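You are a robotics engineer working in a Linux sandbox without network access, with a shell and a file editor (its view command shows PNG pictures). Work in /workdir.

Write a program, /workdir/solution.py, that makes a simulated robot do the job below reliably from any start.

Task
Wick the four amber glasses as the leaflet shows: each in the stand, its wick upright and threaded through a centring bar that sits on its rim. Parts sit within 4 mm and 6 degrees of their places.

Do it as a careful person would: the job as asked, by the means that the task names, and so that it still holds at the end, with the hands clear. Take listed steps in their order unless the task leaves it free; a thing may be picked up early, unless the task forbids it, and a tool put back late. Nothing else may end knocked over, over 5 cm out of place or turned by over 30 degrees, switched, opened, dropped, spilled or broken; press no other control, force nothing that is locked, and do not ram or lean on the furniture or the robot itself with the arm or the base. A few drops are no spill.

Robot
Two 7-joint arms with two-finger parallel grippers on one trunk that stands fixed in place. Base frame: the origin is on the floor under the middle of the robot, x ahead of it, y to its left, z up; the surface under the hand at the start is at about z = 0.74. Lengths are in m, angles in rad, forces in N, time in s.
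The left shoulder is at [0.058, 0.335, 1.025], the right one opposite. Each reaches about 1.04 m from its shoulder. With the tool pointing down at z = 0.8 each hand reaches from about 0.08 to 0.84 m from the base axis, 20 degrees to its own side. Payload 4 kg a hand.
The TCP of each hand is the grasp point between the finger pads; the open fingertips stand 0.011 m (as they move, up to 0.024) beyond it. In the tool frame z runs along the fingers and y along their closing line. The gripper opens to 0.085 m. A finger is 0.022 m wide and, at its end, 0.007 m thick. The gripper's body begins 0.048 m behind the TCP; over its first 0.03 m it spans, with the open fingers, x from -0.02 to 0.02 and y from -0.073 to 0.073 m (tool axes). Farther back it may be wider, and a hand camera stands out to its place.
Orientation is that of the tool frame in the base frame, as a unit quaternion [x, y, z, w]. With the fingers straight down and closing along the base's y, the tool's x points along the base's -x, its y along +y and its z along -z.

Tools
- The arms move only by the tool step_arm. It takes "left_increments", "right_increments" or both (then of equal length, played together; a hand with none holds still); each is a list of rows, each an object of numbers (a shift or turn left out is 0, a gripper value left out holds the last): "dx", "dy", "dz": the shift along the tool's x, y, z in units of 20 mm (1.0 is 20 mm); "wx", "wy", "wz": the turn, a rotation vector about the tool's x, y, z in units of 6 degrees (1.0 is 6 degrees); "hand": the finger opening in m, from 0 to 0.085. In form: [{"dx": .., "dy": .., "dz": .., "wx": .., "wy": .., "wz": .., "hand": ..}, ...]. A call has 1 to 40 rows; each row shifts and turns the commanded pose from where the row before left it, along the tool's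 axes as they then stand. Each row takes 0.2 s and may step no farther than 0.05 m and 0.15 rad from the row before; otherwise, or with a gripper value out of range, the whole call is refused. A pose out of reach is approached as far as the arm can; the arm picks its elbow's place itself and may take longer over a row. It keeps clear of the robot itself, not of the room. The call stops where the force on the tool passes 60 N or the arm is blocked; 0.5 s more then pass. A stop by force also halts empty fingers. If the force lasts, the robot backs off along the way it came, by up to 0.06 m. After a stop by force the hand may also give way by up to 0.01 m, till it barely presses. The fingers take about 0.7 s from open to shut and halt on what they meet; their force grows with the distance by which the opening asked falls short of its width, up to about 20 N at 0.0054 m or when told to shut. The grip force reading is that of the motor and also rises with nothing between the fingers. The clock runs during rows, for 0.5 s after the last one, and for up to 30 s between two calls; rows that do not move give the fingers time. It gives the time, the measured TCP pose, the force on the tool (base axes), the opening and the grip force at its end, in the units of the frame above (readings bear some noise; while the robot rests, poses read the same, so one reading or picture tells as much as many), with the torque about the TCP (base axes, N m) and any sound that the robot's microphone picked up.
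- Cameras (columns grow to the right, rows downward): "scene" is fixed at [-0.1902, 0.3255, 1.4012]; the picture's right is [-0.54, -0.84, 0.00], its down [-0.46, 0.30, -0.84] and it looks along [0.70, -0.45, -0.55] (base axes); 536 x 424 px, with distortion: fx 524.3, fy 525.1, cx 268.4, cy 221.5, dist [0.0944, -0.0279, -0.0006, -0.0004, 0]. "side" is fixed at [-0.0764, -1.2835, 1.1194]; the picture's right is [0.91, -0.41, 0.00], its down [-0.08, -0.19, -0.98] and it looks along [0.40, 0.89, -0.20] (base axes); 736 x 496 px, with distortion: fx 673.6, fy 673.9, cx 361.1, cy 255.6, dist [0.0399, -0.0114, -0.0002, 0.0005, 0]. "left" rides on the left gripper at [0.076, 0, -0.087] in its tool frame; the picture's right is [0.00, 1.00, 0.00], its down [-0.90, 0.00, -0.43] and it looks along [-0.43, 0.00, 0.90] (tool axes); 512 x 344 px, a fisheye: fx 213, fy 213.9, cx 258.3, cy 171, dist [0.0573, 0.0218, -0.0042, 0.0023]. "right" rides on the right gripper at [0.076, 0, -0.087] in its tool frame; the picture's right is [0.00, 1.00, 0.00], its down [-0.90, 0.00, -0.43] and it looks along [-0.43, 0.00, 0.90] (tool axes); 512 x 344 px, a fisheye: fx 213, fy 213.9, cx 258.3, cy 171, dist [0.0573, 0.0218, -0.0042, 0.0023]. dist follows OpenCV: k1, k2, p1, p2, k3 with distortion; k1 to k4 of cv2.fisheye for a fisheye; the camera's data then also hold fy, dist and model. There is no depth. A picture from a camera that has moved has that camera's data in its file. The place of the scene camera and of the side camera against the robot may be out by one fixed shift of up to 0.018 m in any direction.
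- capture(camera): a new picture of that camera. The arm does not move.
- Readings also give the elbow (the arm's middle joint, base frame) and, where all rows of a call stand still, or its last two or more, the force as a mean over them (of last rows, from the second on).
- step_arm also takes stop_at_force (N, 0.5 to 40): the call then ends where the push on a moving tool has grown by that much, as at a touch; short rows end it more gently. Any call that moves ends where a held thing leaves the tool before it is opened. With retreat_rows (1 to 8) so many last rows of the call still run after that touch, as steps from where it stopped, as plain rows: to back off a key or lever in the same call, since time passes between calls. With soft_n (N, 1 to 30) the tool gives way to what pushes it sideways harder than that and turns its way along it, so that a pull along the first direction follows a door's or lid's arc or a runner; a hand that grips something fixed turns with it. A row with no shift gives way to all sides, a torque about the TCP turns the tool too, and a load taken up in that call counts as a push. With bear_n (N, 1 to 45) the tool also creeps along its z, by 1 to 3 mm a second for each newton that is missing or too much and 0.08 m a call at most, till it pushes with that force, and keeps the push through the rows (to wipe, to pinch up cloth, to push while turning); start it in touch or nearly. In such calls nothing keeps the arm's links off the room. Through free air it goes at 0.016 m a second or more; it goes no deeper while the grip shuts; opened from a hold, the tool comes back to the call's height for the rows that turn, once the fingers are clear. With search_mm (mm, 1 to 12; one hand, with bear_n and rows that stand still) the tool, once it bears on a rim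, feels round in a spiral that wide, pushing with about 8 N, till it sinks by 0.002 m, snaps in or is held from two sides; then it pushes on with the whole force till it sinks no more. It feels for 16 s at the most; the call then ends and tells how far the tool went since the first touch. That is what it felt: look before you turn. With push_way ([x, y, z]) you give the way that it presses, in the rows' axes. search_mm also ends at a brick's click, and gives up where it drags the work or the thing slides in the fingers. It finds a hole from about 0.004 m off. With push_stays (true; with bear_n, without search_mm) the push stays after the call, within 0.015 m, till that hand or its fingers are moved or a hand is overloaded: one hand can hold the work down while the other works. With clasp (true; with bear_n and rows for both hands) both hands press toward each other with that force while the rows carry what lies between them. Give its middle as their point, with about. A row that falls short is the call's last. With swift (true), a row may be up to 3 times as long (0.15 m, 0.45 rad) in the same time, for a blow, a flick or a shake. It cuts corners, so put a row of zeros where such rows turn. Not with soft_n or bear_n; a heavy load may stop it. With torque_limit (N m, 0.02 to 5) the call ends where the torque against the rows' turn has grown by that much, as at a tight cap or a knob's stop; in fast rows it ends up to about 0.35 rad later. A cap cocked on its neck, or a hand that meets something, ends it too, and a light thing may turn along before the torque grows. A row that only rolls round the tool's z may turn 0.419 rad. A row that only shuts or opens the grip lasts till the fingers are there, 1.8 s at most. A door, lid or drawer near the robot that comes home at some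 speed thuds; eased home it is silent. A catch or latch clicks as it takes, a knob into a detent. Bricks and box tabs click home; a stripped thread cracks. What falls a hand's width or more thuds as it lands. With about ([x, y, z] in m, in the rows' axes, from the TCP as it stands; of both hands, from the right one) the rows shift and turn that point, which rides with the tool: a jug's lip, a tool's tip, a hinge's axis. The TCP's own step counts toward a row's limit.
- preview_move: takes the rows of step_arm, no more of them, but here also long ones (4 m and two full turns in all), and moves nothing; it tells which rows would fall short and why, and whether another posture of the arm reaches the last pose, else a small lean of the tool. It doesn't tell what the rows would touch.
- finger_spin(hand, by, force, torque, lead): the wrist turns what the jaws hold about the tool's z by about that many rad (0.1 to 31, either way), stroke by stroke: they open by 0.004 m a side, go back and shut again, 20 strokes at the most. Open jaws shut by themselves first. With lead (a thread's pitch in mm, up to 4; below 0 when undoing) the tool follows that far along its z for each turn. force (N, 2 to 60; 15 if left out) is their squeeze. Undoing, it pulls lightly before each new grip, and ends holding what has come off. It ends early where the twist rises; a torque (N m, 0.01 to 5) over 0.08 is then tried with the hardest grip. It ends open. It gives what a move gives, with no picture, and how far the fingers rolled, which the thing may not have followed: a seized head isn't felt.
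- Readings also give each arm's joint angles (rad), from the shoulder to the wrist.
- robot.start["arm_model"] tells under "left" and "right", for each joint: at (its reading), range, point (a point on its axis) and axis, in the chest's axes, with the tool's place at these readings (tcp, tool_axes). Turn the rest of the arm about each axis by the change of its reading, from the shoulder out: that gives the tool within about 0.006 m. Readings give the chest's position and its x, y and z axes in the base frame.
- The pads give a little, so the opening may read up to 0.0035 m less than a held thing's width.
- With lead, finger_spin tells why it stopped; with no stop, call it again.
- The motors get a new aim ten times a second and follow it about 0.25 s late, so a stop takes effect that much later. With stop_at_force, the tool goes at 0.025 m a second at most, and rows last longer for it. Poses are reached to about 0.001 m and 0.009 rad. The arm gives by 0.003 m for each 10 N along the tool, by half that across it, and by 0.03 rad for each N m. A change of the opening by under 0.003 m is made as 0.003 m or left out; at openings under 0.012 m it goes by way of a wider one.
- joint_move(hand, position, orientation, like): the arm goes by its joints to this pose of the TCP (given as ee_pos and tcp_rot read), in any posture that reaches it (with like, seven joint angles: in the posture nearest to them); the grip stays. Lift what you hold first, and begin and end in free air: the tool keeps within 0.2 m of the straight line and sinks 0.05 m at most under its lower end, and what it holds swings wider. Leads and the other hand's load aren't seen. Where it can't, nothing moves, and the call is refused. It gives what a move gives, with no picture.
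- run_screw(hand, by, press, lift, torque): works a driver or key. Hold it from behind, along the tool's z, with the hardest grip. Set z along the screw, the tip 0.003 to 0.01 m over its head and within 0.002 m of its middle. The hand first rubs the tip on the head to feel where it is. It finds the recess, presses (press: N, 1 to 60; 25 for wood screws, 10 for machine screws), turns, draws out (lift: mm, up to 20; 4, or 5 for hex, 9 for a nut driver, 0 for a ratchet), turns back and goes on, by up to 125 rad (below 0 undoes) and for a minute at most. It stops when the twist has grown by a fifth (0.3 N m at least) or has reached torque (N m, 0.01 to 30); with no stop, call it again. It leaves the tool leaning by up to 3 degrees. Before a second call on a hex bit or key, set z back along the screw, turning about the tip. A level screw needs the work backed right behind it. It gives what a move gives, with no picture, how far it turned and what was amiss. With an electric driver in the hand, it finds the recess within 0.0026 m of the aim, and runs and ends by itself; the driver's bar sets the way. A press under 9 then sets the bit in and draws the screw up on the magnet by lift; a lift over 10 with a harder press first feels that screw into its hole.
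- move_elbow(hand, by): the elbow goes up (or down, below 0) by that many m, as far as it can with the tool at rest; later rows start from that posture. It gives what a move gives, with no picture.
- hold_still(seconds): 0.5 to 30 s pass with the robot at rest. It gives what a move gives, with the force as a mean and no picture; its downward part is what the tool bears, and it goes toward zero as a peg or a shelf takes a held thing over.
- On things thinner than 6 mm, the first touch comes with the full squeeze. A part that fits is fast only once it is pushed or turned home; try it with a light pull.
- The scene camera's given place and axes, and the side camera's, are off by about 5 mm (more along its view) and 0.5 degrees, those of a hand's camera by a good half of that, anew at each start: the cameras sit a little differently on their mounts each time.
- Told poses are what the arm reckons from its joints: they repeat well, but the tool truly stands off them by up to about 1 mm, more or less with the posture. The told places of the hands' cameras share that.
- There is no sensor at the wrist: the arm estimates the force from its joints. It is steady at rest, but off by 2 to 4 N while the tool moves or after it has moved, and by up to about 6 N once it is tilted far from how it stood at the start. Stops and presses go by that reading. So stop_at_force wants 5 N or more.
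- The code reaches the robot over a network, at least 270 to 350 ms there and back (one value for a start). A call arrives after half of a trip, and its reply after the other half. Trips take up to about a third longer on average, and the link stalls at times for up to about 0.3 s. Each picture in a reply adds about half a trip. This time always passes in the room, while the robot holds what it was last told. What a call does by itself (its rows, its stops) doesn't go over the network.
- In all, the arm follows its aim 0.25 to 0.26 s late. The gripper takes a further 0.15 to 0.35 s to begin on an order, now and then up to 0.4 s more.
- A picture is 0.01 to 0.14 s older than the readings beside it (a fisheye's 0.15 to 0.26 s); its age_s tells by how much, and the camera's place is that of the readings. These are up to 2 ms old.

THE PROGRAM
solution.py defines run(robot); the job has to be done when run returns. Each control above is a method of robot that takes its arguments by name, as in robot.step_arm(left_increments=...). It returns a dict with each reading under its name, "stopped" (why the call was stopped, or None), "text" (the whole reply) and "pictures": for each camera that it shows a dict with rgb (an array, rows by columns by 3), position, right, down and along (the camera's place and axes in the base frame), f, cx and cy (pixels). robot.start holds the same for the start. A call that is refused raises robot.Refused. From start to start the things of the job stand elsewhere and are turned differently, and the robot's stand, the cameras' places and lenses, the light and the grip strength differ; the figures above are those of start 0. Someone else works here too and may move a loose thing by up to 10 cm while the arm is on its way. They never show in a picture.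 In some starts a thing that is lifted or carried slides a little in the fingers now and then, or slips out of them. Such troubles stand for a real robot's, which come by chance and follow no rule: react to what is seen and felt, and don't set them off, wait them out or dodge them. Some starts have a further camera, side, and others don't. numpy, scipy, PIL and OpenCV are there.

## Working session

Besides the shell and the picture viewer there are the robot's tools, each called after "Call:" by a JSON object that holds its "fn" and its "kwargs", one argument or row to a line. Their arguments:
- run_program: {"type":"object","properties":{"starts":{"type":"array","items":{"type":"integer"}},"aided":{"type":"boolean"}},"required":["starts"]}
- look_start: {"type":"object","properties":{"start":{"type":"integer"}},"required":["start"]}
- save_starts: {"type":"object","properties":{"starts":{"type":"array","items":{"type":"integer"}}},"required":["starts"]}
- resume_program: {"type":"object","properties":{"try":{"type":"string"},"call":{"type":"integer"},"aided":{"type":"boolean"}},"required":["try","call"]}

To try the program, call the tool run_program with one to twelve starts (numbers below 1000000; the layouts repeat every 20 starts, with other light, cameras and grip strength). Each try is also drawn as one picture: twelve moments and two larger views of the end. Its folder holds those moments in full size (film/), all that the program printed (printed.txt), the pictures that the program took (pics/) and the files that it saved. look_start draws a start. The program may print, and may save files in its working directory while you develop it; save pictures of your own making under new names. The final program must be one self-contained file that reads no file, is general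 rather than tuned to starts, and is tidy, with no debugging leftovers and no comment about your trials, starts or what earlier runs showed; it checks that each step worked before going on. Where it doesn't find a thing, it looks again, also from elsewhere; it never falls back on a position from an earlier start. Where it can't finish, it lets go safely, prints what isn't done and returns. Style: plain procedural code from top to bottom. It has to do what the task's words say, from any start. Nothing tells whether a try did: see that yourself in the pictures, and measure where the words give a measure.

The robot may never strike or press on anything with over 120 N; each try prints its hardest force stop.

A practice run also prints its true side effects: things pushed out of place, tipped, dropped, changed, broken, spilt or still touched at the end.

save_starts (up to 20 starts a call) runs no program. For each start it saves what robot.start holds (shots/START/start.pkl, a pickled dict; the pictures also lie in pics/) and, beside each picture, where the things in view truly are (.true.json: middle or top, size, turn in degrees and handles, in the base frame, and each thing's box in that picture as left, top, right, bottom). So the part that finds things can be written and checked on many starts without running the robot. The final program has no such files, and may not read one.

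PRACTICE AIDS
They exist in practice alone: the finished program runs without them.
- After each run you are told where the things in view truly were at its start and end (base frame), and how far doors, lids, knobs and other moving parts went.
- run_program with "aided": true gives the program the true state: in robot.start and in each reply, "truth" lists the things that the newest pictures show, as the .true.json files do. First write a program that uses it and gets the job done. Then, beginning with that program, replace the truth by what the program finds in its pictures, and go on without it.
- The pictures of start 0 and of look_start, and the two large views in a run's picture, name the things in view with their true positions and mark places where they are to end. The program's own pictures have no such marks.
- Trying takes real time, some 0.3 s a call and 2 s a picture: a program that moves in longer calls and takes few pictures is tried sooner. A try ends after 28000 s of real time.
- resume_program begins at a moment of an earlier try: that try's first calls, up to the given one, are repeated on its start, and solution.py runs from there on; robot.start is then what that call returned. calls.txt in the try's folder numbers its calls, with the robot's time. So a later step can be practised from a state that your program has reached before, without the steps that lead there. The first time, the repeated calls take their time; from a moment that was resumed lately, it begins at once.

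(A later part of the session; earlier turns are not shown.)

```bash
cd /workdir/dev; cat p1_vision.py
```

```text
"""Wick four amber glasses: the glasses go into the stand, a wick into each, and a centring bar over each wick.

The right arm does the work and sees with its hand camera. Poses are 4 x 4 matrices in the base frame;
a thing's own frame has its origin in its middle, x along its length and z towards its top.
"""
import cv2
import numpy as np
from numpy.linalg import inv, norm
from scipy.spatial.transform import Rotation

TABLE = 0.74
SIZE = {  # length, width, height, radius of the corners
    "board": (0.8, 0.32, 0.009, 0.001),
    "stand": (0.32, 0.084, 0.028, 0.008),
    "glass": (0.052, 0.052, 0.055, 0.026),
    "wick": (0.02, 0.02, 0.0855, 0.01),
    "bar": (0.064, 0.016, 0.014, 0.003),
}
LIP = 0.0233  # the inner radius of a glass's rim
POCKETS = (-0.117, -0.039, 0.039, 0.117)  # along the stand
SEAT = {"glass": 0.0295, "wick": 0.0508, "bar": 0.059}  # a part's middle over the stand's middle
PARTS = ("glass", "wick", "bar")  # in the leaflet's order
LEAST_MATCH = 0.35  # the share of a part's edges that a close look must show
POSSIBLE, SURE = 0.42, 0.6  # merits of a sighting
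SHOULDER = np.array([0.058, -0.335, 1.025])
DOWN = np.diag([-1.0, 1.0, -1.0, 1.0])  # the tool pointing down, its camera on the robot's side
OPEN = 0.085
SPARE = {"glass": 0.011, "wick": 0.011, "bar": 0.006}  # opening to let go; at a bar, more would catch the rim


# Geometry

def turn(vector):
    return Rotation.from_rotvec(vector).as_matrix()


def spin(x=0.0, y=0.0, z=0.0):
    """Pose turned by so many degrees about z, then about its own y and x."""
    return frame(axes=Rotation.from_euler("ZYX", (z, y, x), degrees=True).as_matrix())


def frame(place=(0, 0, 0), axes=np.eye(3)):
    pose = np.eye(4)
    pose[:3, :3], pose[:3, 3] = axes, place
    return pose


def nudge(six):
    return frame(six[:3], turn(six[3:]))


def raised(pose, by):
    return frame((0, 0, by)) @ pose


def carry(pose, points):
    return np.asarray(points, float) @ pose[:3, :3].T + pose[:3, 3]


def apart(pose, other):
    return norm((pose - other)[:3, 3])


def tilt(pose):
    return np.degrees(np.arccos(np.clip(pose[2, 2], -1, 1)))


def heading(pose):
    return np.degrees(np.arctan2(pose[1, 0], pose[0, 0]))


def ramp(values, low, high):
    return np.clip((values - low) / (high - low), 0, 1)


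def grid(low, high, step, z):
    x, y = np.meshgrid(np.arange(low[0], high[0], step), np.arange(low[1], high[1], step), indexing="ij")
    return np.dstack([x, y, np.full_like(x, z)])


def circle(radius, centre=(0, 0, 0), count=48):
    angles = (np.arange(count) + 0.5) * 2 * np.pi / count
    return np.column_stack([np.cos(angles), np.sin(angles), 0 * angles]) * radius + centre


def footprint(kind, z, grow=0.0):
    """Corner points of a thing's level section, grown on all sides."""
    length, width, _, corner = SIZE[kind]
    corner = max(corner + grow, 0.001)
    points = circle(corner, (0, 0, z), 32)
    points[:, :2] += np.sign(points[:, :2]) * (np.array([length, width]) / 2 + grow - corner)
    return points


def spread(corners, count):
    """Evenly spaced points round a closed polygon, and its directions there."""
    sides = np.roll(corners, -1, axis=0) - corners
    lengths = norm(sides, axis=1)
    at = (np.arange(count) + 0.5) / count * lengths.sum()
    side = np.searchsorted(np.cumsum(lengths), at)
    ways = sides[side] / lengths[side, None]
    return corners[side] + ways * (at - (np.cumsum(lengths) - lengths)[side])[:, None], ways


def surface(kind):
    """Points on a thing's skin."""
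    length, width, height, _ = SIZE[kind]
    if kind == "wick":
        return np.vstack([np.linspace((0, 0, -height / 2), (0, 0, height / 2), 18), circle(0.01, (0, 0, -0.042), 12)])
    if kind == "stand":
        return np.vstack([spread(footprint(kind, z, grow), 80)[0] for z, grow in ((-0.014, 0), (0.014, 0), (0.014, -0.02))])
    rings = [spread(footprint(kind, z), 28)[0] for z in np.linspace(-0.5, 0.5, 2 + int(height / 0.02)) * height]
    return np.vstack(rings + [circle(LIP, (0, 0, height / 2), 28)] * (kind == "glass"))


def gap(kind, pose, points):
    """Distance of points from a thing, below zero inside it."""
    length, width, height, corner = SIZE[kind]
    local = np.abs(carry(inv(pose), points)) - (length / 2 - corner, width / 2 - corner, height / 2)
    around = norm(np.maximum(local[..., :2], 0), axis=-1) + np.minimum(local[..., :2].max(-1), 0) - corner
    above = local[..., 2]
    return np.hypot(np.maximum(around, 0), np.maximum(above, 0)) + np.minimum(np.maximum(around, above), 0)


def height_over(things, points):
    """Height of points over the table, or over the board or the stand with its pockets among these things."""
    floor = np.full(points.shape[:-1], TABLE)
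    for thing in things:
        if thing["kind"] not in PARTS:
            local = carry(inv(thing["pose"]), points) * (1, 1, 0)
            top = thing["pose"][2, 3] + SIZE[thing["kind"]][2] / 2
            if thing["kind"] == "stand":
                top = top - 0.012 * (norm(local[..., None, :2] - [(x, 0) for x in POCKETS], axis=-1).min(-1) < 0.028)
            floor = np.maximum(floor, top * (gap(thing["kind"], np.eye(4), local) < 0.001))
    return points[..., 2] - floor


# Pictures

def pixels(view, points):
    """Fisheye pixels of points given in the camera's frame."""
    off = np.hypot(points[..., 0], points[..., 1]) + 1e-12
    angle = np.arctan2(off, points[..., 2])
    scale = angle * np.polyval(view["lens"], angle ** 2) / off
    return view["middle"] + view["focal"] * points[..., :2] * scale[..., None]


def project(view, points):
    return pixels(view, carry(inv(view["pose"]), points))


def sample(image, uv, smooth=cv2.INTER_LINEAR):
    flat = np.asarray(uv, np.float32).reshape(-1, uv.shape[-2], 2)
    return cv2.remap(image, flat, None, smooth).reshape(uv.shape[:-1] + image.shape[2:])


def make_view(picture, mount):
    """A picture with colours relative to the blue board's, and how far each pixel's sight is clear:
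    not at all where the black fingers are."""
    axes = np.column_stack([picture[key] for key in ("right", "down", "along")])
    view = {"pose": frame(picture["position"], Rotation.from_matrix(axes).as_matrix()) @ mount,
            "focal": np.array([picture["f"], picture["fy"]]), "middle": np.array([picture["cx"], picture["cy"]]),
            "lens": np.r_[picture["dist"][::-1], 1]}
    rgb = cv2.GaussianBlur(picture["rgb"].astype(np.float32), (0, 0), 0.6)
    ground = sample(rgb, project(view, grid((0.25, -0.6), (0.65, 0.3), 0.01, TABLE))).reshape(-1, 3) + 1
    ground = ground[ground.min(1) >= 0.45 * np.percentile(ground.min(1), 95)]
    blueness = ground[:, 2] / ground[:, 0]
    view["colour"] = rgb / np.median(ground[blueness >= np.percentile(blueness, 65)], axis=0)
    black = (view["colour"].max(2) < 0.42).astype(np.uint8)
    view["clear"] = 1 - cv2.dilate(cv2.erode(black, np.ones((9, 9))), np.ones((13, 13))).astype(np.float32)
    view["evidence"] = evidence(view["colour"])
    return view


def without(view, things):
    """The view with what lies behind these things masked out."""
    clear = view["clear"].copy()
    for thing in things:
        hull = cv2.convexHull(project(view, carry(thing["pose"], surface(thing["kind"]))).astype(np.int32))
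        screen = cv2.fillConvexPoly(np.ones_like(clear), hull, apart(thing["pose"], view["pose"]))
        clear = np.minimum(clear, cv2.erode(screen, np.ones((5, 5))))
    return dict(view, clear=clear)


def paleness(colour):
    """1 for the wick's white and anything bluer, 0 for wood and amber."""
    return ramp((colour[..., 0] - colour[..., 2]) / (colour[..., 0] + colour[..., 2] + 0.01), 0.46, 0.36)


def evidence(colour):
    """For each kind of thing, how much each pixel looks like it, from 0 to 1."""
    red, green, blue = cv2.split(colour / (colour.sum(2, keepdims=True) + 0.2))
    board = ramp(np.abs(red - blue) + np.abs(green - blue), 0.09, 0.05)
    pink = ramp(red + blue - 2 * green, 0.07, 0.15) * ramp(red - green, 0.05, 0.1) * ramp(blue - green, -0.02, 0.0)
    brown = ramp(red - green, 0.045, 0.08) * ramp(colour[..., 1], 0.95, 0.8) * (1 - pink)
    warmth, light = ((layer - cv2.medianBlur(np.clip(layer, 0, 255).astype(np.uint8), 27)).astype(np.float32)
                     for layer in (60 + 400 * (red - blue), 100 * colour[..., 1]))
    thin = np.maximum(ramp(np.abs(warmth), 5, 12), ramp(np.abs(light), 6, 16) * (1 - cv2.dilate(board, np.ones((9, 9)))))
    return {"board": board,
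            "stand": ramp(red - blue, 0.09, 0.16) * ramp(green - blue, 0.04, 0.08),
            "glass": brown * ramp(red * blue / (green ** 2 + 1e-6), 0.95, 1.01),
            "wick": thin * paleness(colour),
            "bar": pink}


def contrast(cue, inner, outer):
    """How clearly two colours differ in the way that the cue names; 1 is plain to see."""
    if cue == "any":
        return 5 * norm(inner - outer, axis=-1)
    if cue in ("amber", "hollow"):
        inner, outer = (12 * (c[..., 0] - c[..., 2]) / (c[..., 0] + c[..., 2] + 0.1) - 1.2 * c.sum(-1)
                        for c in (inner, outer))
        return inner - outer if cue == "amber" else outer - inner
    return (inner - outer) @ {"warm": (4, 0, -4), "dark": (-3, -3, -3), "pink": (3.5, -7, 3.5), "blue": (-6, -1, 3)}[cue]


# Fitting a thing's edges to pictures

def line(points, cue, width=0.0):
    """A mark to look for: an edge through these points or, given a width, a stripe."""
    ways = np.gradient(points, axis=0)
    return points, ways / norm(ways, axis=1)[:, None], points.mean(0), cue, width


def outline(sections, eye, cue, count):
    """The mark that the outline of a convex body makes as seen from the eye."""
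    body = np.vstack(sections)
    rays = body - eye
    axes = np.linalg.svd(rays.mean(0)[None])[2]
    flat = rays @ axes[1:].T / np.abs(rays @ axes[0])[:, None]
    hull = cv2.convexHull((flat * 1000).astype(np.float32), returnPoints=False)[:, 0]
    return *spread(body[hull], count), body.mean(0), cue, 0.0


def marks(kind, eye):
    """The marks that a thing shows to an eye, all in the thing's own frame."""
    if kind == "board":
        return [(*spread(footprint(kind, 0.0045), 160), np.zeros(3), "blue", 0.0)]
    if kind == "stand":
        pockets = [line(circle(0.026, (x, 0, 0.012)), "dark") for x in POCKETS]
        return [outline([footprint(kind, z, -0.0004) for z in (-0.014, 0.014)], eye, "warm", 200)] + pockets
    if kind == "glass":
        rim, lip, foot = circle(0.0258, (0, 0, 0.0273)), circle(LIP, (0, 0, 0.0273)), circle(0.0234, (0, 0, -0.0275))
        if eye[2] > 0.5 * norm(eye):
            return [line(rim, "amber"), line(lip, "hollow"), outline([rim, foot], eye, "any", 40)]
        return [outline([rim, foot], eye, "amber", 100)]
    if kind == "bar":
        slab = outline([footprint(kind, z, -0.00015) for z in (-0.002, 0.0068)], eye, "pink", 70)
        hole = circle(0.0022, (0, 0, 0.007), 20) if eye[2] > 0 else circle(0.0052, (0, 0, -0.002), 20)
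        return [slab, line(hole, "dark")] if abs(eye[2]) > 0.3 * norm(eye) else [slab]
    rod = line(np.linspace((0, 0, -0.03), (0, 0, 0.041), 30), "any", 0.003)
    return [rod, line(circle(0.01, (0, 0, -0.042), 24), "any")]


def trace(view, seen, mark, reach):
    """Seek a mark up to reach pixels to both sides of where the pose seen by the camera puts it."""
    points, ways, inside, cue, width = mark
    placed = carry(seen, points)
    uv = pixels(view, placed)
    across = (pixels(view, carry(seen, points + 1e-4 * ways)) - uv)[:, ::-1] * (1, -1)
    across /= norm(across, axis=1)[:, None] + 1e-12
    across[np.sum(across * (uv - pixels(view, carry(seen, inside))), axis=1) < 0] *= -1
    steps = np.arange(-reach, reach + 0.01, 0.25)

    def colours(shift):
        spots = uv[:, None] + across[:, None] * (steps[:, None] + np.reshape(shift, (-1, 1, 1)))
        return sample(view["colour"], spots, cv2.INTER_CUBIC)

    if width:
        half = np.maximum(0.5 * width * view["focal"][0] / norm(placed, axis=1), 0.7)
        core = (colours(-0.4 * half) + colours(0.4 * half)) / 2
        left, right = core - colours(-half - 1), core - colours(half + 1)
        answer = 5 * np.minimum(norm(left, axis=-1), norm(right, axis=-1)) * (np.sum(left * right, axis=-1) > 0)
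        answer *= paleness(core)
    else:
        answer = contrast(cue, colours(-0.8), colours(0.8))
    best = np.argmax(answer * (1 - 0.3 * (steps / reach) ** 2), axis=1)
    inner = np.clip(best, 1, len(steps) - 2)
    before, peak, after = (answer[np.arange(len(uv)), inner + k] for k in (-1, 0, 1))
    fraction = np.clip(0.5 * (before - after) / np.minimum(before - 2 * peak + after, -1e-6), -1, 1)
    found = uv + across * (steps[inner] + 0.25 * fraction)[:, None]
    clear = np.minimum(*(sample(view["clear"], spots, cv2.INTER_NEAREST) for spots in (uv, found))) > norm(placed, axis=1)
    return points, found, across, np.clip(peak - 0.15, 0, 1) * (best == inner) * clear, clear


def fit(kind, views, guess, slack, reaches=(7, 5, 4, 3, 2, 1.5)):
    """Refine a pose until the thing's marks lie on the pictures' edges.

    slack is how far the guess may be out: three shifts and three turns in the thing's frame, and
    perhaps six more for the camera's mount. Gives the pose, the share of marks met and the mount.
    """
    slack = np.r_[slack, np.zeros(12 - len(slack))]
    free, change = np.flatnonzero(slack), np.zeros(12)

    def seen(change):
        mount, pose = nudge(change[6:]), guess @ nudge(change[:6])
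        return [inv(view["pose"] @ mount) @ pose for view in views]

    def misses(change):
        return np.concatenate([np.sum((pixels(view, carry(pose, points)) - found) * across, axis=1)
                               for view, pose, (points, found, across, _, _) in zip(views, seen(change), traces)])

    for reach in reaches:
        traces = []
        for view, pose in zip(views, seen(change)):
            traced = [trace(view, pose, mark, reach) for mark in marks(kind, inv(pose)[:3, 3])]
            traces.append([np.concatenate(column) for column in zip(*traced)])
        strength, clear = (np.concatenate([traced[k] for traced in traces]) for k in (3, 4))
        miss = misses(change)
        slope = np.column_stack([(misses(change + 1e-5 * np.eye(12)[k]) - miss) / 1e-5 for k in free])
        step = np.zeros(len(free))
        for _ in range(6):
            weight = strength / (1 + ((miss + slope @ step) / (0.3 * reach)) ** 2) ** 2
            step = -np.linalg.solve(slope.T * weight @ slope + np.diag(slack[free] ** -2.0),
                                    slope.T @ (weight * miss) + change[free] / slack[free] ** 2)
        change[free] += step
    met = strength @ np.exp(-((miss + slope @ step) / 0.8) ** 2) / max(clear.sum(), 0.4 * len(clear) / len(views))
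    return guess @ nudge(change[:6]), met, nudge(change[6:])


# Finding things

def rests(kind, floor, leans=()):
    """Rough poses, with the foot over the origin, in which a thing may rest on a floor at this height; a wick at these leans."""
    middle = frame((0, 0, SIZE[kind][2] / 2))
    if kind == "wick":
        poses = [spin(y=lean, z=way) @ middle
                 for lean in leans for way in np.arange(0, 360, 360 / (1 + 0.75 * lean))]
        return [raised(pose, floor - carry(pose, surface(kind))[:, 2].min()) for pose in poses]
    return [raised(middle, floor) @ spin(z=way)
            for way in range(0, 180, {"board": 2, "stand": 3, "glass": 180, "bar": 10}[kind])]


def likelihood(kind, views, low, high, step, poses, others):
    """For each spot of a grid, how well the views' colours bear out the best of the poses, and which that is."""
    if kind == "wick":
        inside = np.linspace((0, 0, -0.042), (0, 0, 0.038), 14)
        outside = np.vstack([inside[3::2] + (0, side, 0) for side in (-0.007, 0.007)]
                            + [np.linspace((0, 0, 0.05), (0, 0, 0.065), 6)])
    else:
        heights = {"board": [0.004], "stand": [0.012], "glass": [-0.01, 0.012], "bar": [0.002]}[kind]
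        margin = {"board": 0.012, "stand": 0.008, "glass": 0.011, "bar": 0.005}[kind]
        inside, outside = (np.vstack([spread(footprint(kind, z, grow), 32 // len(heights))[0] for z in heights])
                           for grow in (-margin, 1.3 * margin))
    points = np.vstack([inside, outside])
    weights = np.r_[np.full(len(inside), 1 / len(inside)), np.full(len(outside), -0.5 / len(outside))]
    border = int(max(np.abs(carry(pose, points)[:, :2]).max() for pose in poses) / step) + 2
    masks = [np.dstack([view["evidence"][kind], np.ones_like(view["clear"])]) * (view["clear"] == 1)[..., None]
             for view in views]
    floor = -height_over(others, grid(low - border * step, high + border * step, step, 0))
    layers, best, which = {}, -1.0, 0
    for number, pose in enumerate(poses):
        score = 0.0
        for (x, y, z), weight in zip(carry(pose, points), weights):
            level = round(z / 0.002)
            if level not in layers:
                spots = grid(low - border * step, high + border * step, step, level * 0.002)
                total = sum(sample(mask, project(view, spots)) for view, mask in zip(views, masks))
                votes = total[..., 0] / np.maximum(total[..., 1], min(len(views), 1.5))
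                layers[level] = votes * (spots[..., 2] > floor - 0.005)
            layer, row, column = layers[level], border + round(x / step), border + round(y / step)
            score = score + float(weight) * layer[row:row + len(layer) - 2 * border,
                                                  column:column + layer.shape[1] - 2 * border]
        best, which = np.maximum(best, score), np.where(score > best, number, which)
    return best, which


def bar_signs(views, pose):
    """A little extra match for a bar's pose if the lugs are pink and the top, where it shows, is plain."""
    lugs = carry(pose, [(x, y, -0.0055) for x in (-0.021, 0.021) for y in (-0.003, 0.003)])
    top = carry(pose, [[(side * x, y, 0.007) for x in np.arange(0.003, 0.027, 0.0015)]
                       for side in (-1, 1) for y in (-0.0035, 0.0035)])
    pink, plain = [], []
    for view in views:
        eye = carry(inv(pose), view["pose"][:3, 3])
        light = sample(view["colour"], project(view, top)).sum(-1) + 0.01
        pink.append(sample(view["evidence"]["bar"], project(view, lugs)).mean())
        plain.append((eye[2] > 0.7 * norm(eye)) * (1 - 2 * ramp(np.abs(np.diff(light, 2)).mean() / light.mean(), 0.02, 0.05)))
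    return 0.1 * min(pink) + 0.08 * np.mean(plain)


def in_sight(view, kind, pose):
    """The share of a thing that a view shows."""
    points = carry(pose, surface(kind))
    return np.mean(sample(view["clear"], project(view, points), cv2.INTER_NEAREST) > norm(points - view["pose"][:3, 3], axis=1))


def credit(kind, views, pose, others):
    """How far to believe a part's pose, from 0 to 1: it must not be sunk into what it lies on,
    and a lying wick must have two ends, unlike the edge of something long."""
    sound = ramp(np.percentile(height_over(others, carry(pose, surface(kind))), 5), -0.012, -0.003)
    if kind != "wick" or tilt(pose) < 60:
        return sound
    beyond = carry(pose, [np.linspace((0, 0, 0.05), (0, 0, 0.07), 8) * end for end in (1, -1)])
    goes_on = [sample(view["evidence"][kind] * (view["clear"] == 1), project(view, beyond)) for view in views]
    return sound * ramp(np.mean(goes_on, axis=(0, 2)).max(), 0.7, 0.3)


def guesses(kind, rough):
    """Ways in which a part may truly lie about a rough pose, the most likely first."""
    level = frame(rough[:3, 3]) @ spin(z=heading(rough))
    if kind == "glass":
        leans = ((0, 360, 0), (25, 60, 0), (55, 30, 0), (55, 30, 0.012), (88, 30, 0), (180, 360, 0))
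        return [level @ spin(y=lean, z=way) @ frame((0, 0, shift)) for lean, step, shift in leans for way in range(0, 360, step)]
    if kind == "bar":
        return [level @ raised(spin(x=roll, y=pitch) @ frame((0, 0, -0.002)), 0.002)
                for pitch in (0, 30, -30, 55, -55) for roll in (0, 180, 55, -55, 90, -90)]
    poses = [rough] + [rough @ frame(shift) for shift in circle(0.006, count=6)]
    if tilt(rough) > 60:
        ends = (rough, rough @ spin(y=180), frame(rough[:3, 3]) @ spin(z=180) @ frame(axes=rough[:3, :3]))
        poses += [end @ frame((0, 0, shift)) for end in ends for shift in np.linspace(-0.024, 0.024, 7)]
    return poses


def settle(kind, views, rough, others):
    """The best pose of a thing near a rough one, whichever side it has up, and its match."""
    if kind in ("board", "stand"):
        return fit(kind, views, rough, (0.02, 0.02, 0, 0, 0, 0.05, 0, 0, 0.004), (10, 8, 6, 4, 3, 2, 1.5))[:2]
    views = sorted(views, key=lambda view: apart(view["pose"], rough) - 0.3 * in_sight(view, kind, rough))[:4]
    slack = {"glass": (0.01, 0.01, 0.01, 0.2, 0.2, 0), "wick": (0.005, 0.005, 0.002, 0.1, 0.1, 0),
             "bar": (0.01, 0.01, 0.01, 0.03, 0.15, 0.2)}[kind]
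    fits = []
    for guess in guesses(kind, rough):
        pose, match, _ = fit(kind, views, guess, slack, (11, 7, 5, 4, 3, 2, 1.5)[kind != "glass" or not fits:])
        match *= credit(kind, views, pose, others)
        fits.append((match + (bar_signs(views, pose) if kind == "bar" else 0.1 * pose[2, 2]), match, pose))
        if (len(fits) == 6 and max(entry[1] for entry in fits) > 0.5) if kind == "bar" else (match > 0.5 and tilt(pose) < 5):
            break
    note("settle", kind, fits)  #DBG
    _, match, pose = max(fits, key=lambda entry: entry[0])
    return pose, match


def likeliest(kind, sightings, most, others):
    """The best of some poses with their merits, at most so many, that lie neither in each other nor in other things."""
    kept = []
    for pose, merit in sorted(sightings, key=lambda sighting: -sighting[1]):
        bodies = [(kind, known) for known, _ in kept] + [(other["kind"], other["pose"]) for other in others]
        if merit > POSSIBLE and all(gap(body, at, pose[:3, 3]) > 0.003 * (body == kind) for body, at in bodies):
            kept.append((pose, merit))
    return kept[:most]


def find(kind, views, middle, half, poses, most, others=()):
    """Poses and merits of the things of a kind, at most so many, in a rectangle and clear of the other things."""
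    step = {"board": 0.01, "stand": 0.005, "glass": 0.004, "bar": 0.003, "wick": 0.0015}[kind]
    low, high = np.subtract(middle[:2], half), np.add(middle[:2], half)
    score, which = likelihood(kind, views, low, high, step, poses, others)
    centres = np.array(poses)[which, :3, 3]
    centres[..., :2] += low + step * np.dstack(np.indices(score.shape))
    for other in others:
        score[gap(other["kind"], other["pose"], centres) < 0] = 0
    found = []
    for _ in range(2 * most + (10 if kind == "wick" else 3)):
        peak = np.unravel_index(np.argmax(score), score.shape)
        if score[peak] < 0.3 or sum(merit > SURE for _, merit in found) == most:
            break
        rough = frame(centres[peak], poses[which[peak]][:3, :3])
        pose, match = settle(kind, views, rough, others)
        note("find", kind, float(score[peak]), match, pose)  #DBG
        merit = (score[peak] + match) / 2
        score[gap(kind, rough, centres) < 0.005] = 0
        if merit > SURE:
            score[gap(kind, pose, centres) < 0.005] = 0
        found = likeliest(kind, found + [(pose, merit)], most, others)
    return found
```

```bash
cd /workdir/dev; sed -n 1,330p p2_motion.py
```

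```text
# What is known: world["things"] lists each thing's kind, pose, pocket and whether it sits in its place

def new_thing(kind, pose, pocket=None, sits=False):
    return {"kind": kind, "pose": pose, "pocket": pocket, "sits": sits}


def things_of(world, *kinds):
    return [thing for thing in world["things"] if thing["kind"] in kinds]


def phantoms(world, kind):
    """Sightings that a close look did not bear out."""
    return [thing for thing in world["phantoms"] if thing["kind"] == kind]


def forget(world, things):
    world["things"] = [known for known in world["things"] if all(known is not thing for thing in things)]


def seat(world, kind, pocket):
    """Where a part belongs; a bar lies across the stand."""
    return things_of(world, "stand")[0]["pose"] @ frame((POCKETS[pocket], 0, SEAT[kind])) @ spin(z=90)


def aim(world, kind, pocket):
    """Where to set a part: a glass has a little play in its pocket, so its wick and bar meet it halfway."""
    place = seat(world, kind, pocket)
    for glass in things_of(world, "glass"):
        if kind != "glass" and glass["pocket"] == pocket:
            place[:2, 3] = (place[:2, 3] + glass["pose"][:2, 3]) / 2
    return place


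def in_stand(world):
    return [thing for thing in world["things"] if thing["pocket"] is not None]


def loose(world, *kinds):
    return [thing for thing in things_of(world, *kinds) if thing["pocket"] is None]


def missing(world):
    placed = [(thing["kind"], thing["pocket"]) for thing in world["things"] if thing["sits"]]
    return [(kind, pocket) for kind in PARTS for pocket in range(4) if (kind, pocket) not in placed]


def obstacles(world, near, but=None):
    """Points on the things that stand on the board near some places."""
    skins = [carry(thing["pose"], surface(thing["kind"])) for thing in things_of(world, "stand", *PARTS) if thing is not but]
    points = np.vstack(skins + [np.zeros((0, 3))])
    inside = (points > near.min(0) - 0.3) & (points < near.max(0) + 0.3)
    return points[inside.all(1)]


# The hand's shape and the arm's reach

def hand(world):
    readings = world["readings"]
    return frame(readings["right_ee_pos"], Rotation.from_quat(readings["right_tcp_rot"]).as_matrix())


def fingertip(opening):
    return np.interp(opening, (0, 0.04, 0.064, OPEN), (0.024, 0.0226, 0.018, 0.011))


def hand_boxes(narrow, wide):
    """Low and high corners of boxes that hold the hand's one half at any opening between two."""
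    tip, back, inner, outer = fingertip(narrow), fingertip(wide), narrow / 2, wide / 2
    return np.array([[(-0.011, inner, back - 0.02), (0.011, outer + 0.008, tip)],
                     [(-0.011, inner, back - 0.038), (0.011, outer + 0.013, tip - 0.02)],
                     [(-0.016, inner, back - 0.06), (0.016, outer + 0.031, tip - 0.038)],
                     [(-0.025, -0.075, -0.08), (0.025, 0.075, -0.046)],
                     [(-0.05, -0.065, -0.37), (0.05, 0.065, -0.078)],
                     [(0.03, -0.03, -0.13), (0.1, 0.03, -0.07)]])


def hand_corners(tools, boxes):
    corners = [(x, side * y, z) for box in boxes for x in box[:, 0] for y in box[:, 1] for z in box[:, 2] for side in (1, -1)]
    return np.array(corners) @ tools[:, :3, :3].transpose(0, 2, 1) + tools[:, None, :3, 3]


def clearances(world, tools, boxes, but=None):
    """For each tool pose, the hand's distance from the floor and from the things."""
    corners = hand_corners(tools, boxes)
    local = (obstacles(world, tools[:, :3, 3], but) - tools[:, None, :3, 3]) @ tools[:, :3, :3]
    local[..., 1] = np.abs(local[..., 1])
    rooms = [np.maximum(low - local, local - high).max(2).min(1, initial=1) for low, high in boxes]
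    return height_over(world["things"], corners).min(1), np.min(rooms, axis=0)


def posture(tools):
    """Tool poses as the arm has to take them: lean (a rotation vector), turn about the vertical,
    the last joint's roll from the middle of its range, and the wrist's place from the shoulder."""
    rotation = Rotation.from_matrix((tools @ DOWN)[..., :3, :3])
    wrist = tools[..., :3, 3] - 0.31 * tools[..., :3, 2] - SHOULDER
    middle = np.arctan2(wrist[..., 1], wrist[..., 0]) - 2.6
    quat = rotation.as_quat()
    roll = (2 * np.arctan2(quat[..., 2], quat[..., 3]) - middle + np.pi) % (2 * np.pi) - np.pi
    lean = rotation * Rotation.from_rotvec(np.multiply.outer(middle + roll, (0, 0, -1)))
    return lean.as_rotvec(), middle + roll, roll, wrist


def strain(world, tools, boxes):
    """How awkward tool poses are: for the arm, and for being near the leaflet behind the board."""
    lean, yaw, roll, wrist = posture(tools)
    lean, span = norm(lean, axis=1), norm(wrist, axis=1)
    twist = np.abs(roll) + 0.5 * lean
    cost = (lean ** 2 + 0.5 * ramp(span, 0.63, 0.71) + 0.5 * ramp(span, 0.32, 0.26) + 0.5 * ramp(twist, 2.2, 2.75)
            + 0.04 * np.abs(yaw - posture(hand(world))[1]))
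    for board in things_of(world, "board"):
        corners = hand_corners(tools, boxes)
        back = carry(board["pose"], footprint("board", 0))[:, 0].max()
        cost += 3 * ramp((corners[..., 0] - 0.3 * (corners[..., 2] - TABLE)).max(1), back + 0.02, back + 0.12)
    return np.where((span > 0.26) & (span < 0.71) & (twist < 2.75) & (lean < 1.2) & (wrist[:, 0] > 0.11), cost, np.inf)


# Moving

def path(start, goal, step):
    """Poses on the way from one to another; it bends round the shoulder where the arm cannot fold so tightly."""
    leans, yaws, _, _ = posture(np.array([start, goal]))
    shift, lean, yaw = goal[:3, 3] - start[:3, 3], leans[1] - leans[0], yaws[1] - yaws[0]
    count = int(max((norm(shift) + 0.2 * norm(lean)) / step, (abs(yaw) + norm(lean)) / 0.14)) + 1
    poses = np.array([frame(start[:3, 3] + share * shift,
                            turn(leans[0] + share * lean) @ turn((0, 0, yaws[0] + share * yaw))) @ DOWN
                      for share in np.arange(count + 1) / count])
    wrist = posture(poses)[3]
    fold = np.sqrt(np.maximum(0.255 ** 2 - wrist[:, 2] ** 2, 0)) / norm(wrist[:, :2], axis=1)
    poses[1:, :2, 3] += (wrist[:, :2] * np.maximum(fold - 1, 0)[:, None])[1:]
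    return poses


def play(robot, world, rows, **stops):
    """Play rows on the right arm. Gives True after a touch that was asked for; any other stop is trouble."""
    for first in range(0, len(rows), 40):
        world["readings"] = robot.step_arm(right_increments=rows[first:first + 40], **stops)
        note("play", world, len(rows), stops)  #DBG
        stopped = world["readings"]["stopped"]
        if stopped and "left the tool" in stopped:
            world["held"] = None
        if stopped and "as was asked" not in stopped:
            raise RuntimeError(stopped)
        if stopped:
            return True
    return False


def move(robot, world, goal, opening=None, touch=None):
    """Move the tool to a pose; with touch, slowly and only until it meets that force. Gives whether it did."""
    poses, rows = path(hand(world), goal, 0.004 if touch else 0.028), []
    for step in inv(poses[:-1]) @ poses[1:]:
        units = np.r_[step[:3, 3] / 0.02, Rotation.from_matrix(step[:3, :3]).as_rotvec(degrees=True) / 6]
        rows.append(dict(zip(("dx", "dy", "dz", "wx", "wy", "wz"), units.tolist())))
    if opening is not None:
        rows[0]["hand"] = opening
    note("goal", goal)  #DBG
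    touched = play(robot, world, rows, stop_at_force=touch) if touch else play(robot, world, rows + [{"dx": 0.0}] * 2)
    off = inv(goal) @ hand(world)
    if not touched and (norm(off[:3, 3]) > 0.006 or Rotation.from_matrix(off[:3, :3]).magnitude() > 0.06):
        raise RuntimeError("the arm fell short of its goal")
    return touched


def set_fingers(robot, world, opening):
    play(robot, world, [{"dx": 0.0, "hand": float(opening)}] * 3)


def swing(robot, side, places, lean, like):
    """Bring an arm by its joints to the first of these places that it can get to. Gives the readings, or None."""
    orientation = Rotation.from_matrix((spin(y=lean, z=180) @ DOWN)[:3, :3]).as_quat().tolist()
    for place in places:
        try:
            return robot.joint_move(hand=side, position=place, orientation=orientation, like=like)
        except robot.Refused:
            continue
    print(f"The {side} arm could not change its posture.")
    return None


def go_home(robot, world):
    """Bring the arm into its usual posture, high over the table."""
    move(robot, world, raised(hand(world), max(1.03 - hand(world)[2, 3], 0)))
    homes = [[0.45, -0.42, 1.07], [0.42, -0.2, 1.07], [0.36, -0.55, 1.07]]
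    world["readings"] = swing(robot, "right", homes, 0, [-0.2, 0.3, 0, 1.5, 0, 1.35, 0.2]) or world["readings"]


def wrist_is_flipped(world):
    return abs(world["readings"]["right_joint angles"][4]) > 2


def is_clear(world, tools, boxes):
    """Whether the hand, and what it holds, pass the things at these poses with room to spare."""
    if np.min(clearances(world, tools, boxes)) < 0.012:
        return False
    if world["held"] is None:
        return True
    kind, points = world["held"]["kind"], obstacles(world, tools[:, :3, 3])
    for pose in raised(tools @ world["held"]["pose"], -0.012):
        skin = carry(pose, surface(kind))
        if min(height_over(world["things"], skin).min(), gap(kind, pose, points).min(initial=1)) < 0.01:
            return False
    return True


def hover(robot, world, goal, opening=None):
    """Rise as far as it takes to pass over the things, and go to a goal or straight above it."""
    start, width = hand(world), world["readings"]["right_width"]
    boxes = hand_boxes(*sorted((width, opening or width)))
    for height in np.arange(min(start[2, 3], goal[2, 3]), 1.06, 0.008):
        up, over = (raised(pose, max(height - pose[2, 3], 0)) for pose in (start, goal))
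        if is_clear(world, path(up, over, 0.015), boxes):
            break
    if up[2, 3] > start[2, 3]:
        move(robot, world, up)
    move(robot, world, over, opening)


# Looking

def snap(robot):
    return robot.capture(camera="right")["pictures"]["right"]


def look_at(robot, world, place, yaws, distance=0.08):
    """A picture of a place from above, with the open hand turned about as one of the yaws says."""
    if wrist_is_flipped(world):
        go_home(robot, world)
    away = np.degrees(np.arctan2(*(place - SHOULDER)[1::-1]))
    tools, costs = [], []
    for yaw in yaws:
        for off in (0, -20, 20, -45, 45):
            for lean in (0, -15, 15, -30, 30, -45):
                for back in (0, 0.025, 0.05, 0.08):
                    tools.append(frame(place) @ spin(y=lean, z=away) @ spin(z=yaw + off - away) @ DOWN
                                 @ frame((0, 0, -distance - back)))
                    costs.append(abs(off) / 40 + 8 * back)
    tools, boxes = np.array(tools), hand_boxes(OPEN, OPEN)
    costs += strain(world, tools, boxes) + 100 * (np.min(clearances(world, tools, boxes), axis=0) < 0.015)
    if costs.min() > 100:
        raise RuntimeError("a place is out of the hand's sight")
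    hover(robot, world, tools[np.argmin(costs)], OPEN)
    return snap(robot)


def two_views(robot, world, place, yaw):
    """Views of a place with the hand along a yaw, or against it, and then across it."""
    return [make_view(look_at(robot, world, place, (way, way + 180)), world["mount"]) for way in (yaw, yaw + 90)]


def move_stand(world, pose):
    """Note a new pose of the stand, and take what is in it along."""
    for stand in things_of(world, "stand"):
        for thing in in_stand(world) + [stand]:
            thing["pose"] = pose @ inv(stand["pose"]) @ thing["pose"]


def calibrate(robot, world):
    """Find where the stand is and how the camera truly sits on the hand, from five views of the stand."""
    guess = things_of(world, "stand")[0]["pose"]
    views = []
    for yaw, lean in ((180, 0), (-90, 0), (-90, 25), (-30, 0), (-30, -25)):
        hover(robot, world, frame((*guess[:2, 3], 0.88)) @ spin(y=lean, z=yaw) @ DOWN)
        views.append(without(make_view(snap(robot), np.eye(4)), in_stand(world)))
    slack = [0.01, 0.01, 0.0005, 0, 0, 0.05] + [0.004] * 3 + [0.007] * 3
    pose, match, mount = fit("stand", views, guess, slack, (8, 6, 5, 4, 3, 2, 2, 1.5, 1.5))
    note("calibrate", match, pose, mount)  #DBG
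    if match < 0.4:
        raise RuntimeError("the stand is not where it was seen")
    move_stand(world, pose)
    world["mount"], world["calibrated"] = mount, True


def check_stand(world, views, limit):
    """Make sure that the stand has not been moved by more than a limit."""
    guess = things_of(world, "stand")[0]["pose"]
    views = [without(view, in_stand(world)) for view in views]
    pose, match, _ = fit("stand", views, guess, (0.002, 0.002, 0, 0, 0, 0.01))
    note("stand", match, pose)  #DBG
    off = inv(guess) @ pose
    if match < 0.25 or norm(off[:3, 3]) > limit or abs(heading(off)) > 500 * limit:
        world["calibrated"] = False
        raise RuntimeError("the stand is not where it was seen")


def sits_right(world, kind, pocket, pose, limit):
    """Whether a part is upright and within a limit of its place, both in the stand and in its glass."""
    place, middle = seat(world, kind, pocket), aim(world, kind, pocket)
    aside = max(norm((pose - axis)[:2, 3]) for axis in (place, 2 * middle - place))
    turned = abs((heading(inv(place) @ pose) + 90) % 180 - 90) if kind == "bar" else 0
    return aside < limit and abs(pose[2, 3] - place[2, 3]) < 0.003 and tilt(pose) < 4.5 and turned < 4.5


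def inspect(robot, world, pocket, latest=None):
    """Look into a pocket from two sides, and note what is there and whether it sits right;
    most strictly for the kind of part that was put there last."""
    yaw = heading(things_of(world, "stand")[0]["pose"])
    yaw += 90 * round((np.degrees(posture(hand(world))[1]) - yaw) / 90)
    middle = seat(world, "bar", pocket)[:3, 3]
    ground = things_of(world, "stand")
    both = views = two_views(robot, world, middle, yaw)
    forget(world, [thing for thing in things_of(world, *PARTS) if norm((thing["pose"][:3, 3] - middle)[:2]) < 0.03])
    for kind, play in (("glass", 0.025), ("bar", 0.025), ("wick", 0.014)):
        place, half = aim(world, kind, pocket), SIZE[kind][2] / 2
        pose, match = settle(kind, views, place, ground)
        if match < LEAST_MATCH:
            poses = rests(kind, place[2, 3] - half, (0, 12, 20, 28, 36))
            for rough, _ in find(kind, views, middle, 0.8 * play, poses, 1, ground + phantoms(world, kind)):
                pose, match = settle(kind, views, rough, ground)
        note("inspect", world, kind, pocket, match, pose, place)  #DBG
        if match > LEAST_MATCH and all(norm((carry(pose, (0, 0, z)) - middle)[:2]) < reach
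                                       for z, reach in ((-half, play), (0, 0.023))):
            sits = sits_right(world, kind, pocket, pose, 0.0026 if kind == latest else 0.0033)
            world["things"].append(new_thing(kind, pose, pocket, sits))
            if kind == "bar":
                views = [without(view, world["things"][-1:]) for view in views]
        elif kind == "glass":
            break
    check_stand(world, both, 0.002)
    return both


def find_loose(world, kind, wide, close):
    """Find the parts of a kind that are in no pocket: on the board or, if need be, on the stand or the table."""
    board, stand = (things_of(world, name)[0]["pose"][:3, 3] for name in ("board", "stand"))
    on_board = TABLE + SIZE["board"][2]
    on_stand = on_board + SIZE["stand"][2]
    zones = [(wide, board, (0.15, 0.39) if kind == "wick" else (0.185, 0.52), [(on_board, (0, 96))]),
             (close or wide, stand, (0.09, 0.2), [(on_stand, (0, 96, 104)), (on_stand + 0.043, (90,)),
```

```bash
cd /workdir/dev; sed -n '331,$p' p2_motion.py
```

```text
                                                 (on_board, (0, 68, 78, 96, 106, 116)), (TABLE, (110, 120))]),
             (wide, board, (0.185, 0.5), [(TABLE, (0, 96))])]
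    others, lacking, found = world["things"] + phantoms(world, kind), 4 - len(things_of(world, kind)), []
    for views, middle, half, floors in zones:
        if sum(merit > SURE for _, merit in found) >= lacking:
            break
        if kind == "wick":
            screens = things_of(world, *PARTS) + (things_of(world, "stand") if middle is board else [])
            views = [without(view, screens) for view in views]
        poses = [pose for floor, leans in floors for pose in rests(kind, floor, leans)]
        found = likeliest(kind, found + find(kind, views, middle, half, poses, lacking, others), lacking, others)
    world["things"] += [new_thing(kind, pose) for pose, _ in found]


def survey(robot, world, attempt):
    """Find the board, the stand and all parts anew, from other places at each attempt."""
    pictures = []
    for number, y in enumerate(np.linspace(-0.52, 0.2, 6) + 0.03 * (attempt % 3 - 1)):
        place = np.array([0.38 + 0.12 * ((number + attempt) % 2), y, TABLE])
        pictures.append(look_at(robot, world, place, [(180, 180, -90)[attempt % 3]], 0.24))
    views = [without(make_view(picture, world["mount"]), in_stand(world)) for picture in pictures]
    on_board = TABLE + SIZE["board"][2]
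    found = [pose for kind, floor in (("board", TABLE), ("stand", on_board))
             for pose, _ in find(kind, views, (0.47, -0.15), (0.22, 0.3), rests(kind, floor), 1)]
    if len(found) < 2:
        raise RuntimeError("the stand on its board is not in sight")
    board, stand = found
    if world["calibrated"] and apart(stand, things_of(world, "stand")[0]["pose"]) < 0.006:
        stand = things_of(world, "stand")[0]["pose"]
    else:
        world["calibrated"] = False
    move_stand(world, stand)
    world["things"] = [new_thing("board", board), new_thing("stand", stand)] + in_stand(world)
    if not world["calibrated"]:
        calibrate(robot, world)
    views = [make_view(picture, world["mount"]) for picture in pictures]
    world["things"][0]["pose"] = fit("board", views, board, (0.005, 0.005, 0, 0, 0, 0.02))[0]
    close = [view for pocket in range(4 if attempt > 0 else 0) for view in inspect(robot, world, pocket)]
    for kind in ("glass", "bar", "wick"):
        find_loose(world, kind, views, close)
    note("survey", world)  #DBG


# Choosing a grip

def grips(kind):
    """Ways to grip a part: the tool's pose in its frame, its width between the fingers, and a cost."""
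    styles = {  # height gripped, turn of the tool, depth of the fingertips, width, leans, cost
        "glass": [(0.005, spin(), 0.012, 0.051, (0, 15, 30, 45, 65), 0),
                  (0, spin(), 0.008, 0.05, (90, 115, 135, 155, 180), 1)],
        "wick": [(0.027, spin(), 0.012, 0.003, (0, 15, 30), 0), (0.035, spin(), 0.004, 0.003, (0, 15, 30), 0.5)]
        + [(height, spin(), 0.004, 0.003, (45, 65, 90, 115), 0.5 + 15 * abs(height)) for height in (-0.02, 0, 0.018, 0.035)],
        "bar": [(0.0025, spin(), 0.004, 0.016, (0, 12, 25), 0), (0.0045, spin(), 0.004, 0.016, (0, 12, 25), 0.3),
                (0.0025, spin(z=90), 0.004, 0.064, range(0, 181, 5), 1), (0.0025, spin(), 0.004, 0.016, (160, 180), 1)]
        + [(0.0025, spin(x=roll), 0.004, 0.009, (0, 20), 1) for roll in (90, -90)],
    }[kind]
    return [(raised(way, height) @ spin(y=lean) @ DOWN @ frame((0, 0, depth - fingertip(width))),
             width, cost + min(abs(lean) / 50, 0.5))
            for height, way, depth, width, leans, cost in styles for lean in {*leans, *(-lean for lean in leans)}]


def alike(kind, poses):
    """All poses that look the same as these."""
    return np.array([pose @ spin(z=way) for pose in poses for way in range(0, 360, 180 if kind == "bar" else 15)])


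def easiest(world, tools, width, spare, but=None):
    """The easiest of some tool poses, lifted just clear of the floor if need be, and its cost."""
    boxes = hand_boxes(width, width + spare)
    costs = strain(world, tools, boxes)
    if np.isinf(costs).all():
        return tools[0], np.inf
    tools, costs = tools[np.isfinite(costs)], costs[np.isfinite(costs)]
    lift = np.maximum(0.0005 - clearances(world, tools, boxes, but)[0], 0)
    tools[:, 2, 3] += lift
    room = clearances(world, tools, boxes, but)[1]
    costs = np.where((lift < 0.0075) & (room > 0.001), costs + 150 * lift + ramp(room, 0.008, -0.002), np.inf)
    return tools[np.argmin(costs)], costs.min()


def goals(world, thing, pocket):
    """Lists of poses to bring a part to, the best first: its place in a pocket, or else a free spot of the board,
    where it is upright, on its side or upside down; the next grip then takes it a step further."""
    kind = thing["kind"]
    if pocket is not None:
        yield alike(kind, [aim(world, kind, pocket)]), pocket
    board = things_of(world, "board")[0]["pose"]
    top = board[2, 3] + SIZE["board"][2] / 2
    spots = grid(board[:2, 3] - (0.1, 0.34), board[:2, 3] + (0.11, 0.3), 0.02, top + 0.01).reshape(-1, 3)
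    room = np.min([gap(other["kind"], other["pose"], spots) for other in things_of(world, "stand", *PARTS)
                   if other is not thing], axis=0)
    merit = 3 * np.minimum(room, 0.07) - 0.3 * np.abs(norm((spots - SHOULDER)[:, :2], axis=1) - 0.42)
    spots = spots[np.argsort(-merit)[:9:4]] - (0, 0, 0.01)
    for rolls in {"glass": ([0], [87], [180]), "wick": ([0], [96]), "bar": ([0], [90, 105], [180])}[kind]:
        step = 20 if kind == "bar" else 45 if rolls[0] % 180 else 360
        poses = [spin(x=roll, z=way) for roll in rolls for way in range(0, 360, step)]
        yield alike(kind, [raised(frame(spot) @ pose, -carry(pose, surface(kind))[:, 2].min())
                           for pose in poses for spot in spots]), None


def plan(world, thing, pocket):
    """The easiest grip for the best goal that a part can be brought to: its cost, tool pose and width."""
    picks = []
    for grip, width, price in grips(thing["kind"]):
        tool, cost = easiest(world, alike(thing["kind"], [thing["pose"]]) @ grip, width, 0.014, thing)
        if cost < np.inf:
            picks.append((price + cost, tool, width, grip))
    for rank, (poses, _) in enumerate(goals(world, thing, pocket)):
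        best = (np.inf, None, None)
        for cost, tool, width, grip in sorted(picks, key=lambda pick: pick[0]):
            if cost < best[0]:
                cost += easiest(world, poses @ grip, width, SPARE[thing["kind"]], thing)[1]
                best = min(best, (cost, tool, width), key=lambda entry: entry[0])
        if best[0] < np.inf:
            return (best[0] + 10 * rank, *best[1:])
    return np.inf, None, None


# Handling

def pick_up(robot, world, thing, pocket):
    """Look at a part from two sides and grip it in a way that suits its goal. Gives False if there is no such way."""
    kind, place = thing["kind"], thing["pose"][:3, 3]
    tool = plan(world, thing, pocket)[1]
    views = two_views(robot, world, place, np.degrees(posture(hand(world) if tool is None else tool)[1]) - 90)
    pose, match = settle(kind, views, thing["pose"], world["things"])
    last_match = fit(kind, views[-1:], pose, [0.001] * 3, (2, 1.5))[1]
    note("close", kind, match, last_match, pose)  #DBG
    if match < LEAST_MATCH or last_match < 0.8 * LEAST_MATCH:
        world["phantoms"].append(thing)
        raise RuntimeError(f"a {kind} is not where it was seen")
    thing["pose"] = pose
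    _, tool, width = plan(world, thing, pocket)
    note("plan", _, tool, width)  #DBG
    if tool is None:
        return False
    hover(robot, world, tool, width + 0.014)
    for _ in range(2):
        if not move(robot, world, tool, touch=8):
            break
    if hand(world)[2, 3] > tool[2, 3] + 0.003:
        raise RuntimeError(f"the fingers met something on the way to a {kind}")
    set_fingers(robot, world, max(width - 0.007, 0))
    if not max(width - 0.004, 0.0015) < world["readings"]["right_width"] < width + 0.004:
        raise RuntimeError(f"the fingers did not close on the {kind}")
    poses = inv(hand(world)) @ alike(kind, [pose])
    world["held"] = new_thing(kind, poses[np.argmax(poses[:, 1, 1])])
    forget(world, [thing])
    for wick in things_of(world, "wick"):
        if kind == "bar" and wick["sits"] and wick["pocket"] == thing["pocket"]:  # it stands up straight once it is free
            foot = frame((0, 0, -SIZE["wick"][2] / 2))
            wick["pose"] = frame((wick["pose"] @ foot)[:3, 3]) @ inv(foot)
    return True


def see_held(world, view):
    """Measure how the held part sits between the fingers, where it may have slid."""
    held, tool = world["held"], hand(world)
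    closing = np.abs(held["pose"][1, :3])
    slack = np.r_[0.0006 + 0.004 * np.abs(held["pose"][2, :3]), 0.01 + 0.06 * closing]
    fits = []
    for x, z in [(0, z) for z in (0, 0.007, 0.014, 0.021)] + [(x, 0.002) for x in (-0.012, -0.007, -0.0035, 0.0035, 0.007, 0.012)]:
        pose, match, _ = fit(held["kind"], [view], tool @ frame((x, 0, z)) @ held["pose"], slack)
        fits.append((match * (1 - 0.15 * np.count_nonzero((x, z)) - 4 * np.hypot(x, z)), match, pose))
    _, match, pose = max(fits, key=lambda entry: entry[0])
    note("held", held, tool, fits, match, pose)  #DBG
    if match < 0.14:
        raise RuntimeError(f"the {held['kind']} is not seen between the fingers")
    held["pose"] = inv(tool) @ pose


def placing(world, pocket):
    """The tool pose that sets the held part down at the best of its goals, and the pocket if it is that."""
    held, width = world["held"], world["readings"]["right_width"]
    for poses, into in goals(world, held, pocket):
        tool, cost = easiest(world, poses @ inv(held["pose"]), width, SPARE[held["kind"]])
        if cost < np.inf:
            return tool, into
    raise RuntimeError(f"there is no way to set the {held['kind']} down")


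def release(robot, world):
    held = world["held"]
    world["things"].append(new_thing(held["kind"], hand(world) @ held["pose"]))
    world["held"] = None
    set_fingers(robot, world, min(world["readings"]["right_width"] + SPARE[held["kind"]], OPEN))


def set_down(robot, world, pocket):
    """Bring the held part to a pocket, or else to a free spot, and let go of it once it rests there."""
    kind = world["held"]["kind"]
    tool, pocket = placing(world, pocket)
    for _ in range(3):
        hover(robot, world, tool)
        if pocket is None:
            break
        view = make_view(snap(robot), world["mount"])
        check_stand(world, [view], 0.006)
        see_held(world, view)
        tool, pocket = placing(world, pocket)
        if norm((tool - hand(world))[:2, 3]) < 0.005:
            break
    entry = raised(tool, hand(world)[2, 3] - tool[2, 3])
    for wick in things_of(world, "wick"):
        if kind == "bar" and pocket is not None and wick["pocket"] == pocket:
            tip = carry(wick["pose"], (0, 0, SIZE["wick"][2] / 2))
            entry = frame(tip + (0, 0, 0.008) - aim(world, "bar", pocket)[:3, 3]) @ tool
    move(robot, world, entry)
    for depth in (0.003, 0.003, 0.006, 0.009):  # the force reading drifts, so a touch too high up is tried again
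        if move(robot, world, raised(tool, -depth), touch=6) and hand(world)[2, 3] < tool[2, 3] + 0.004:
            break
    note("down", world, tool)  #DBG
    if pocket is not None and hand(world)[2, 3] > tool[2, 3] + 0.004:
        raise RuntimeError(f"the {kind} did not go down to its place")
    release(robot, world)
    return pocket


def in_the_way(world, kind, pocket):
    """What has to come off a pocket before a part can go there, the topmost last."""
    inside = [thing for above in PARTS[PARTS.index(kind):] for thing in things_of(world, above) if thing["pocket"] == pocket]
    return inside + [thing for thing in loose(world, *PARTS)
                     if gap("glass", seat(world, "glass", pocket), carry(thing["pose"], surface(thing["kind"]))).min() < 0.003]


def next_job(world):
    """The first kind of part that is missing, a pocket for it, and the thing to move for that.

    Pockets with something in the way come first, then the farthest, so that parts are carried over empty ones.
    """
    kind = missing(world)[0][0]
    places = {pocket: seat(world, kind, pocket) for lacking, pocket in missing(world) if lacking == kind}
    parts = loose(world, kind)
    pocket = max(places, key=lambda pocket: (len(in_the_way(world, kind, pocket)),
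                                             sum(apart(part["pose"], places[pocket]) for part in parts)))
    if in_the_way(world, kind, pocket):
        return kind, pocket, in_the_way(world, kind, pocket)[-1]
    if not parts:
        world["phantoms"] = []
        raise RuntimeError(f"a {kind} is not in sight")
    return kind, pocket, min(parts, key=lambda part: plan(world, part, pocket)[0] + 5 * apart(part["pose"], places[pocket]))


def make_room(robot, world, thing):
    """Move the nearest loose part away from one that cannot be gripped."""
    near = [other for other in loose(world, *PARTS) if other is not thing and apart(other["pose"], thing["pose"]) < 0.1]
    for other in sorted(near, key=lambda other: apart(other["pose"], thing["pose"])):
        if pick_up(robot, world, other, None):
            set_down(robot, world, None)
            return
    raise RuntimeError(f"a {thing['kind']} lies where it cannot be gripped")


def fill(robot, world):
    """Fill the places in the leaflet's order, looking after each part whether it sits right."""
    jobs = []
    while missing(world):
        kind, pocket, thing = next_job(world)
        jobs.append((kind, pocket))
        if jobs.count((kind, pocket)) > 6:
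            raise RuntimeError(f"a {kind} does not sit right")
        goal = pocket if thing["kind"] == kind else None
        note("fill", kind, pocket, thing)  #DBG
        if not pick_up(robot, world, thing, goal):
            make_room(robot, world, thing)
        elif set_down(robot, world, goal) is not None or thing["pocket"] is not None:
            inspect(robot, world, pocket, kind)


def let_go(robot, world):
    """After trouble: put down what is held, and take the hand clear."""
    if world["held"] is not None:
        try:
            if wrist_is_flipped(world):
                go_home(robot, world)
            set_down(robot, world, None)
        except (RuntimeError, robot.Refused):
            if world["held"] is not None:
                move(robot, world, raised(hand(world), TABLE - hand(world)[2, 3]), touch=6)
                release(robot, world)
    set_fingers(robot, world, min(world["readings"]["right_width"] + 0.011, OPEN))
    move(robot, world, raised(hand(world), max(0.97 - hand(world)[2, 3], 0)))


def run(robot):
    world = {"readings": robot.start, "mount": np.eye(4), "calibrated": False, "things": [], "phantoms": [], "held": None}
    swing(robot, "left", [[0.52, 0.33, 1.4], [0.48, 0.3, 1.33]], 55, [0, 0, 0, 1.1, 0, 1.1, 0])
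    for attempt in range(16):
        try:
            if attempt == 0:
                go_home(robot, world)
            else:
                let_go(robot, world)
            survey(robot, world, attempt)
            fill(robot, world)
            for pocket in range(4):
                inspect(robot, world, pocket)
            if not missing(world):
                break
        except (RuntimeError, robot.Refused) as trouble:
            print("Looking again:", trouble)
            note("trouble", trouble)  #DBG
    try:
        let_go(robot, world)
    except (RuntimeError, robot.Refused) as trouble:
        print("The hand may not be clear:", trouble)
    print("Not done:", ", ".join(f"{kind} in pocket {pocket + 1}" for kind, pocket in missing(world)) or "nothing")
```

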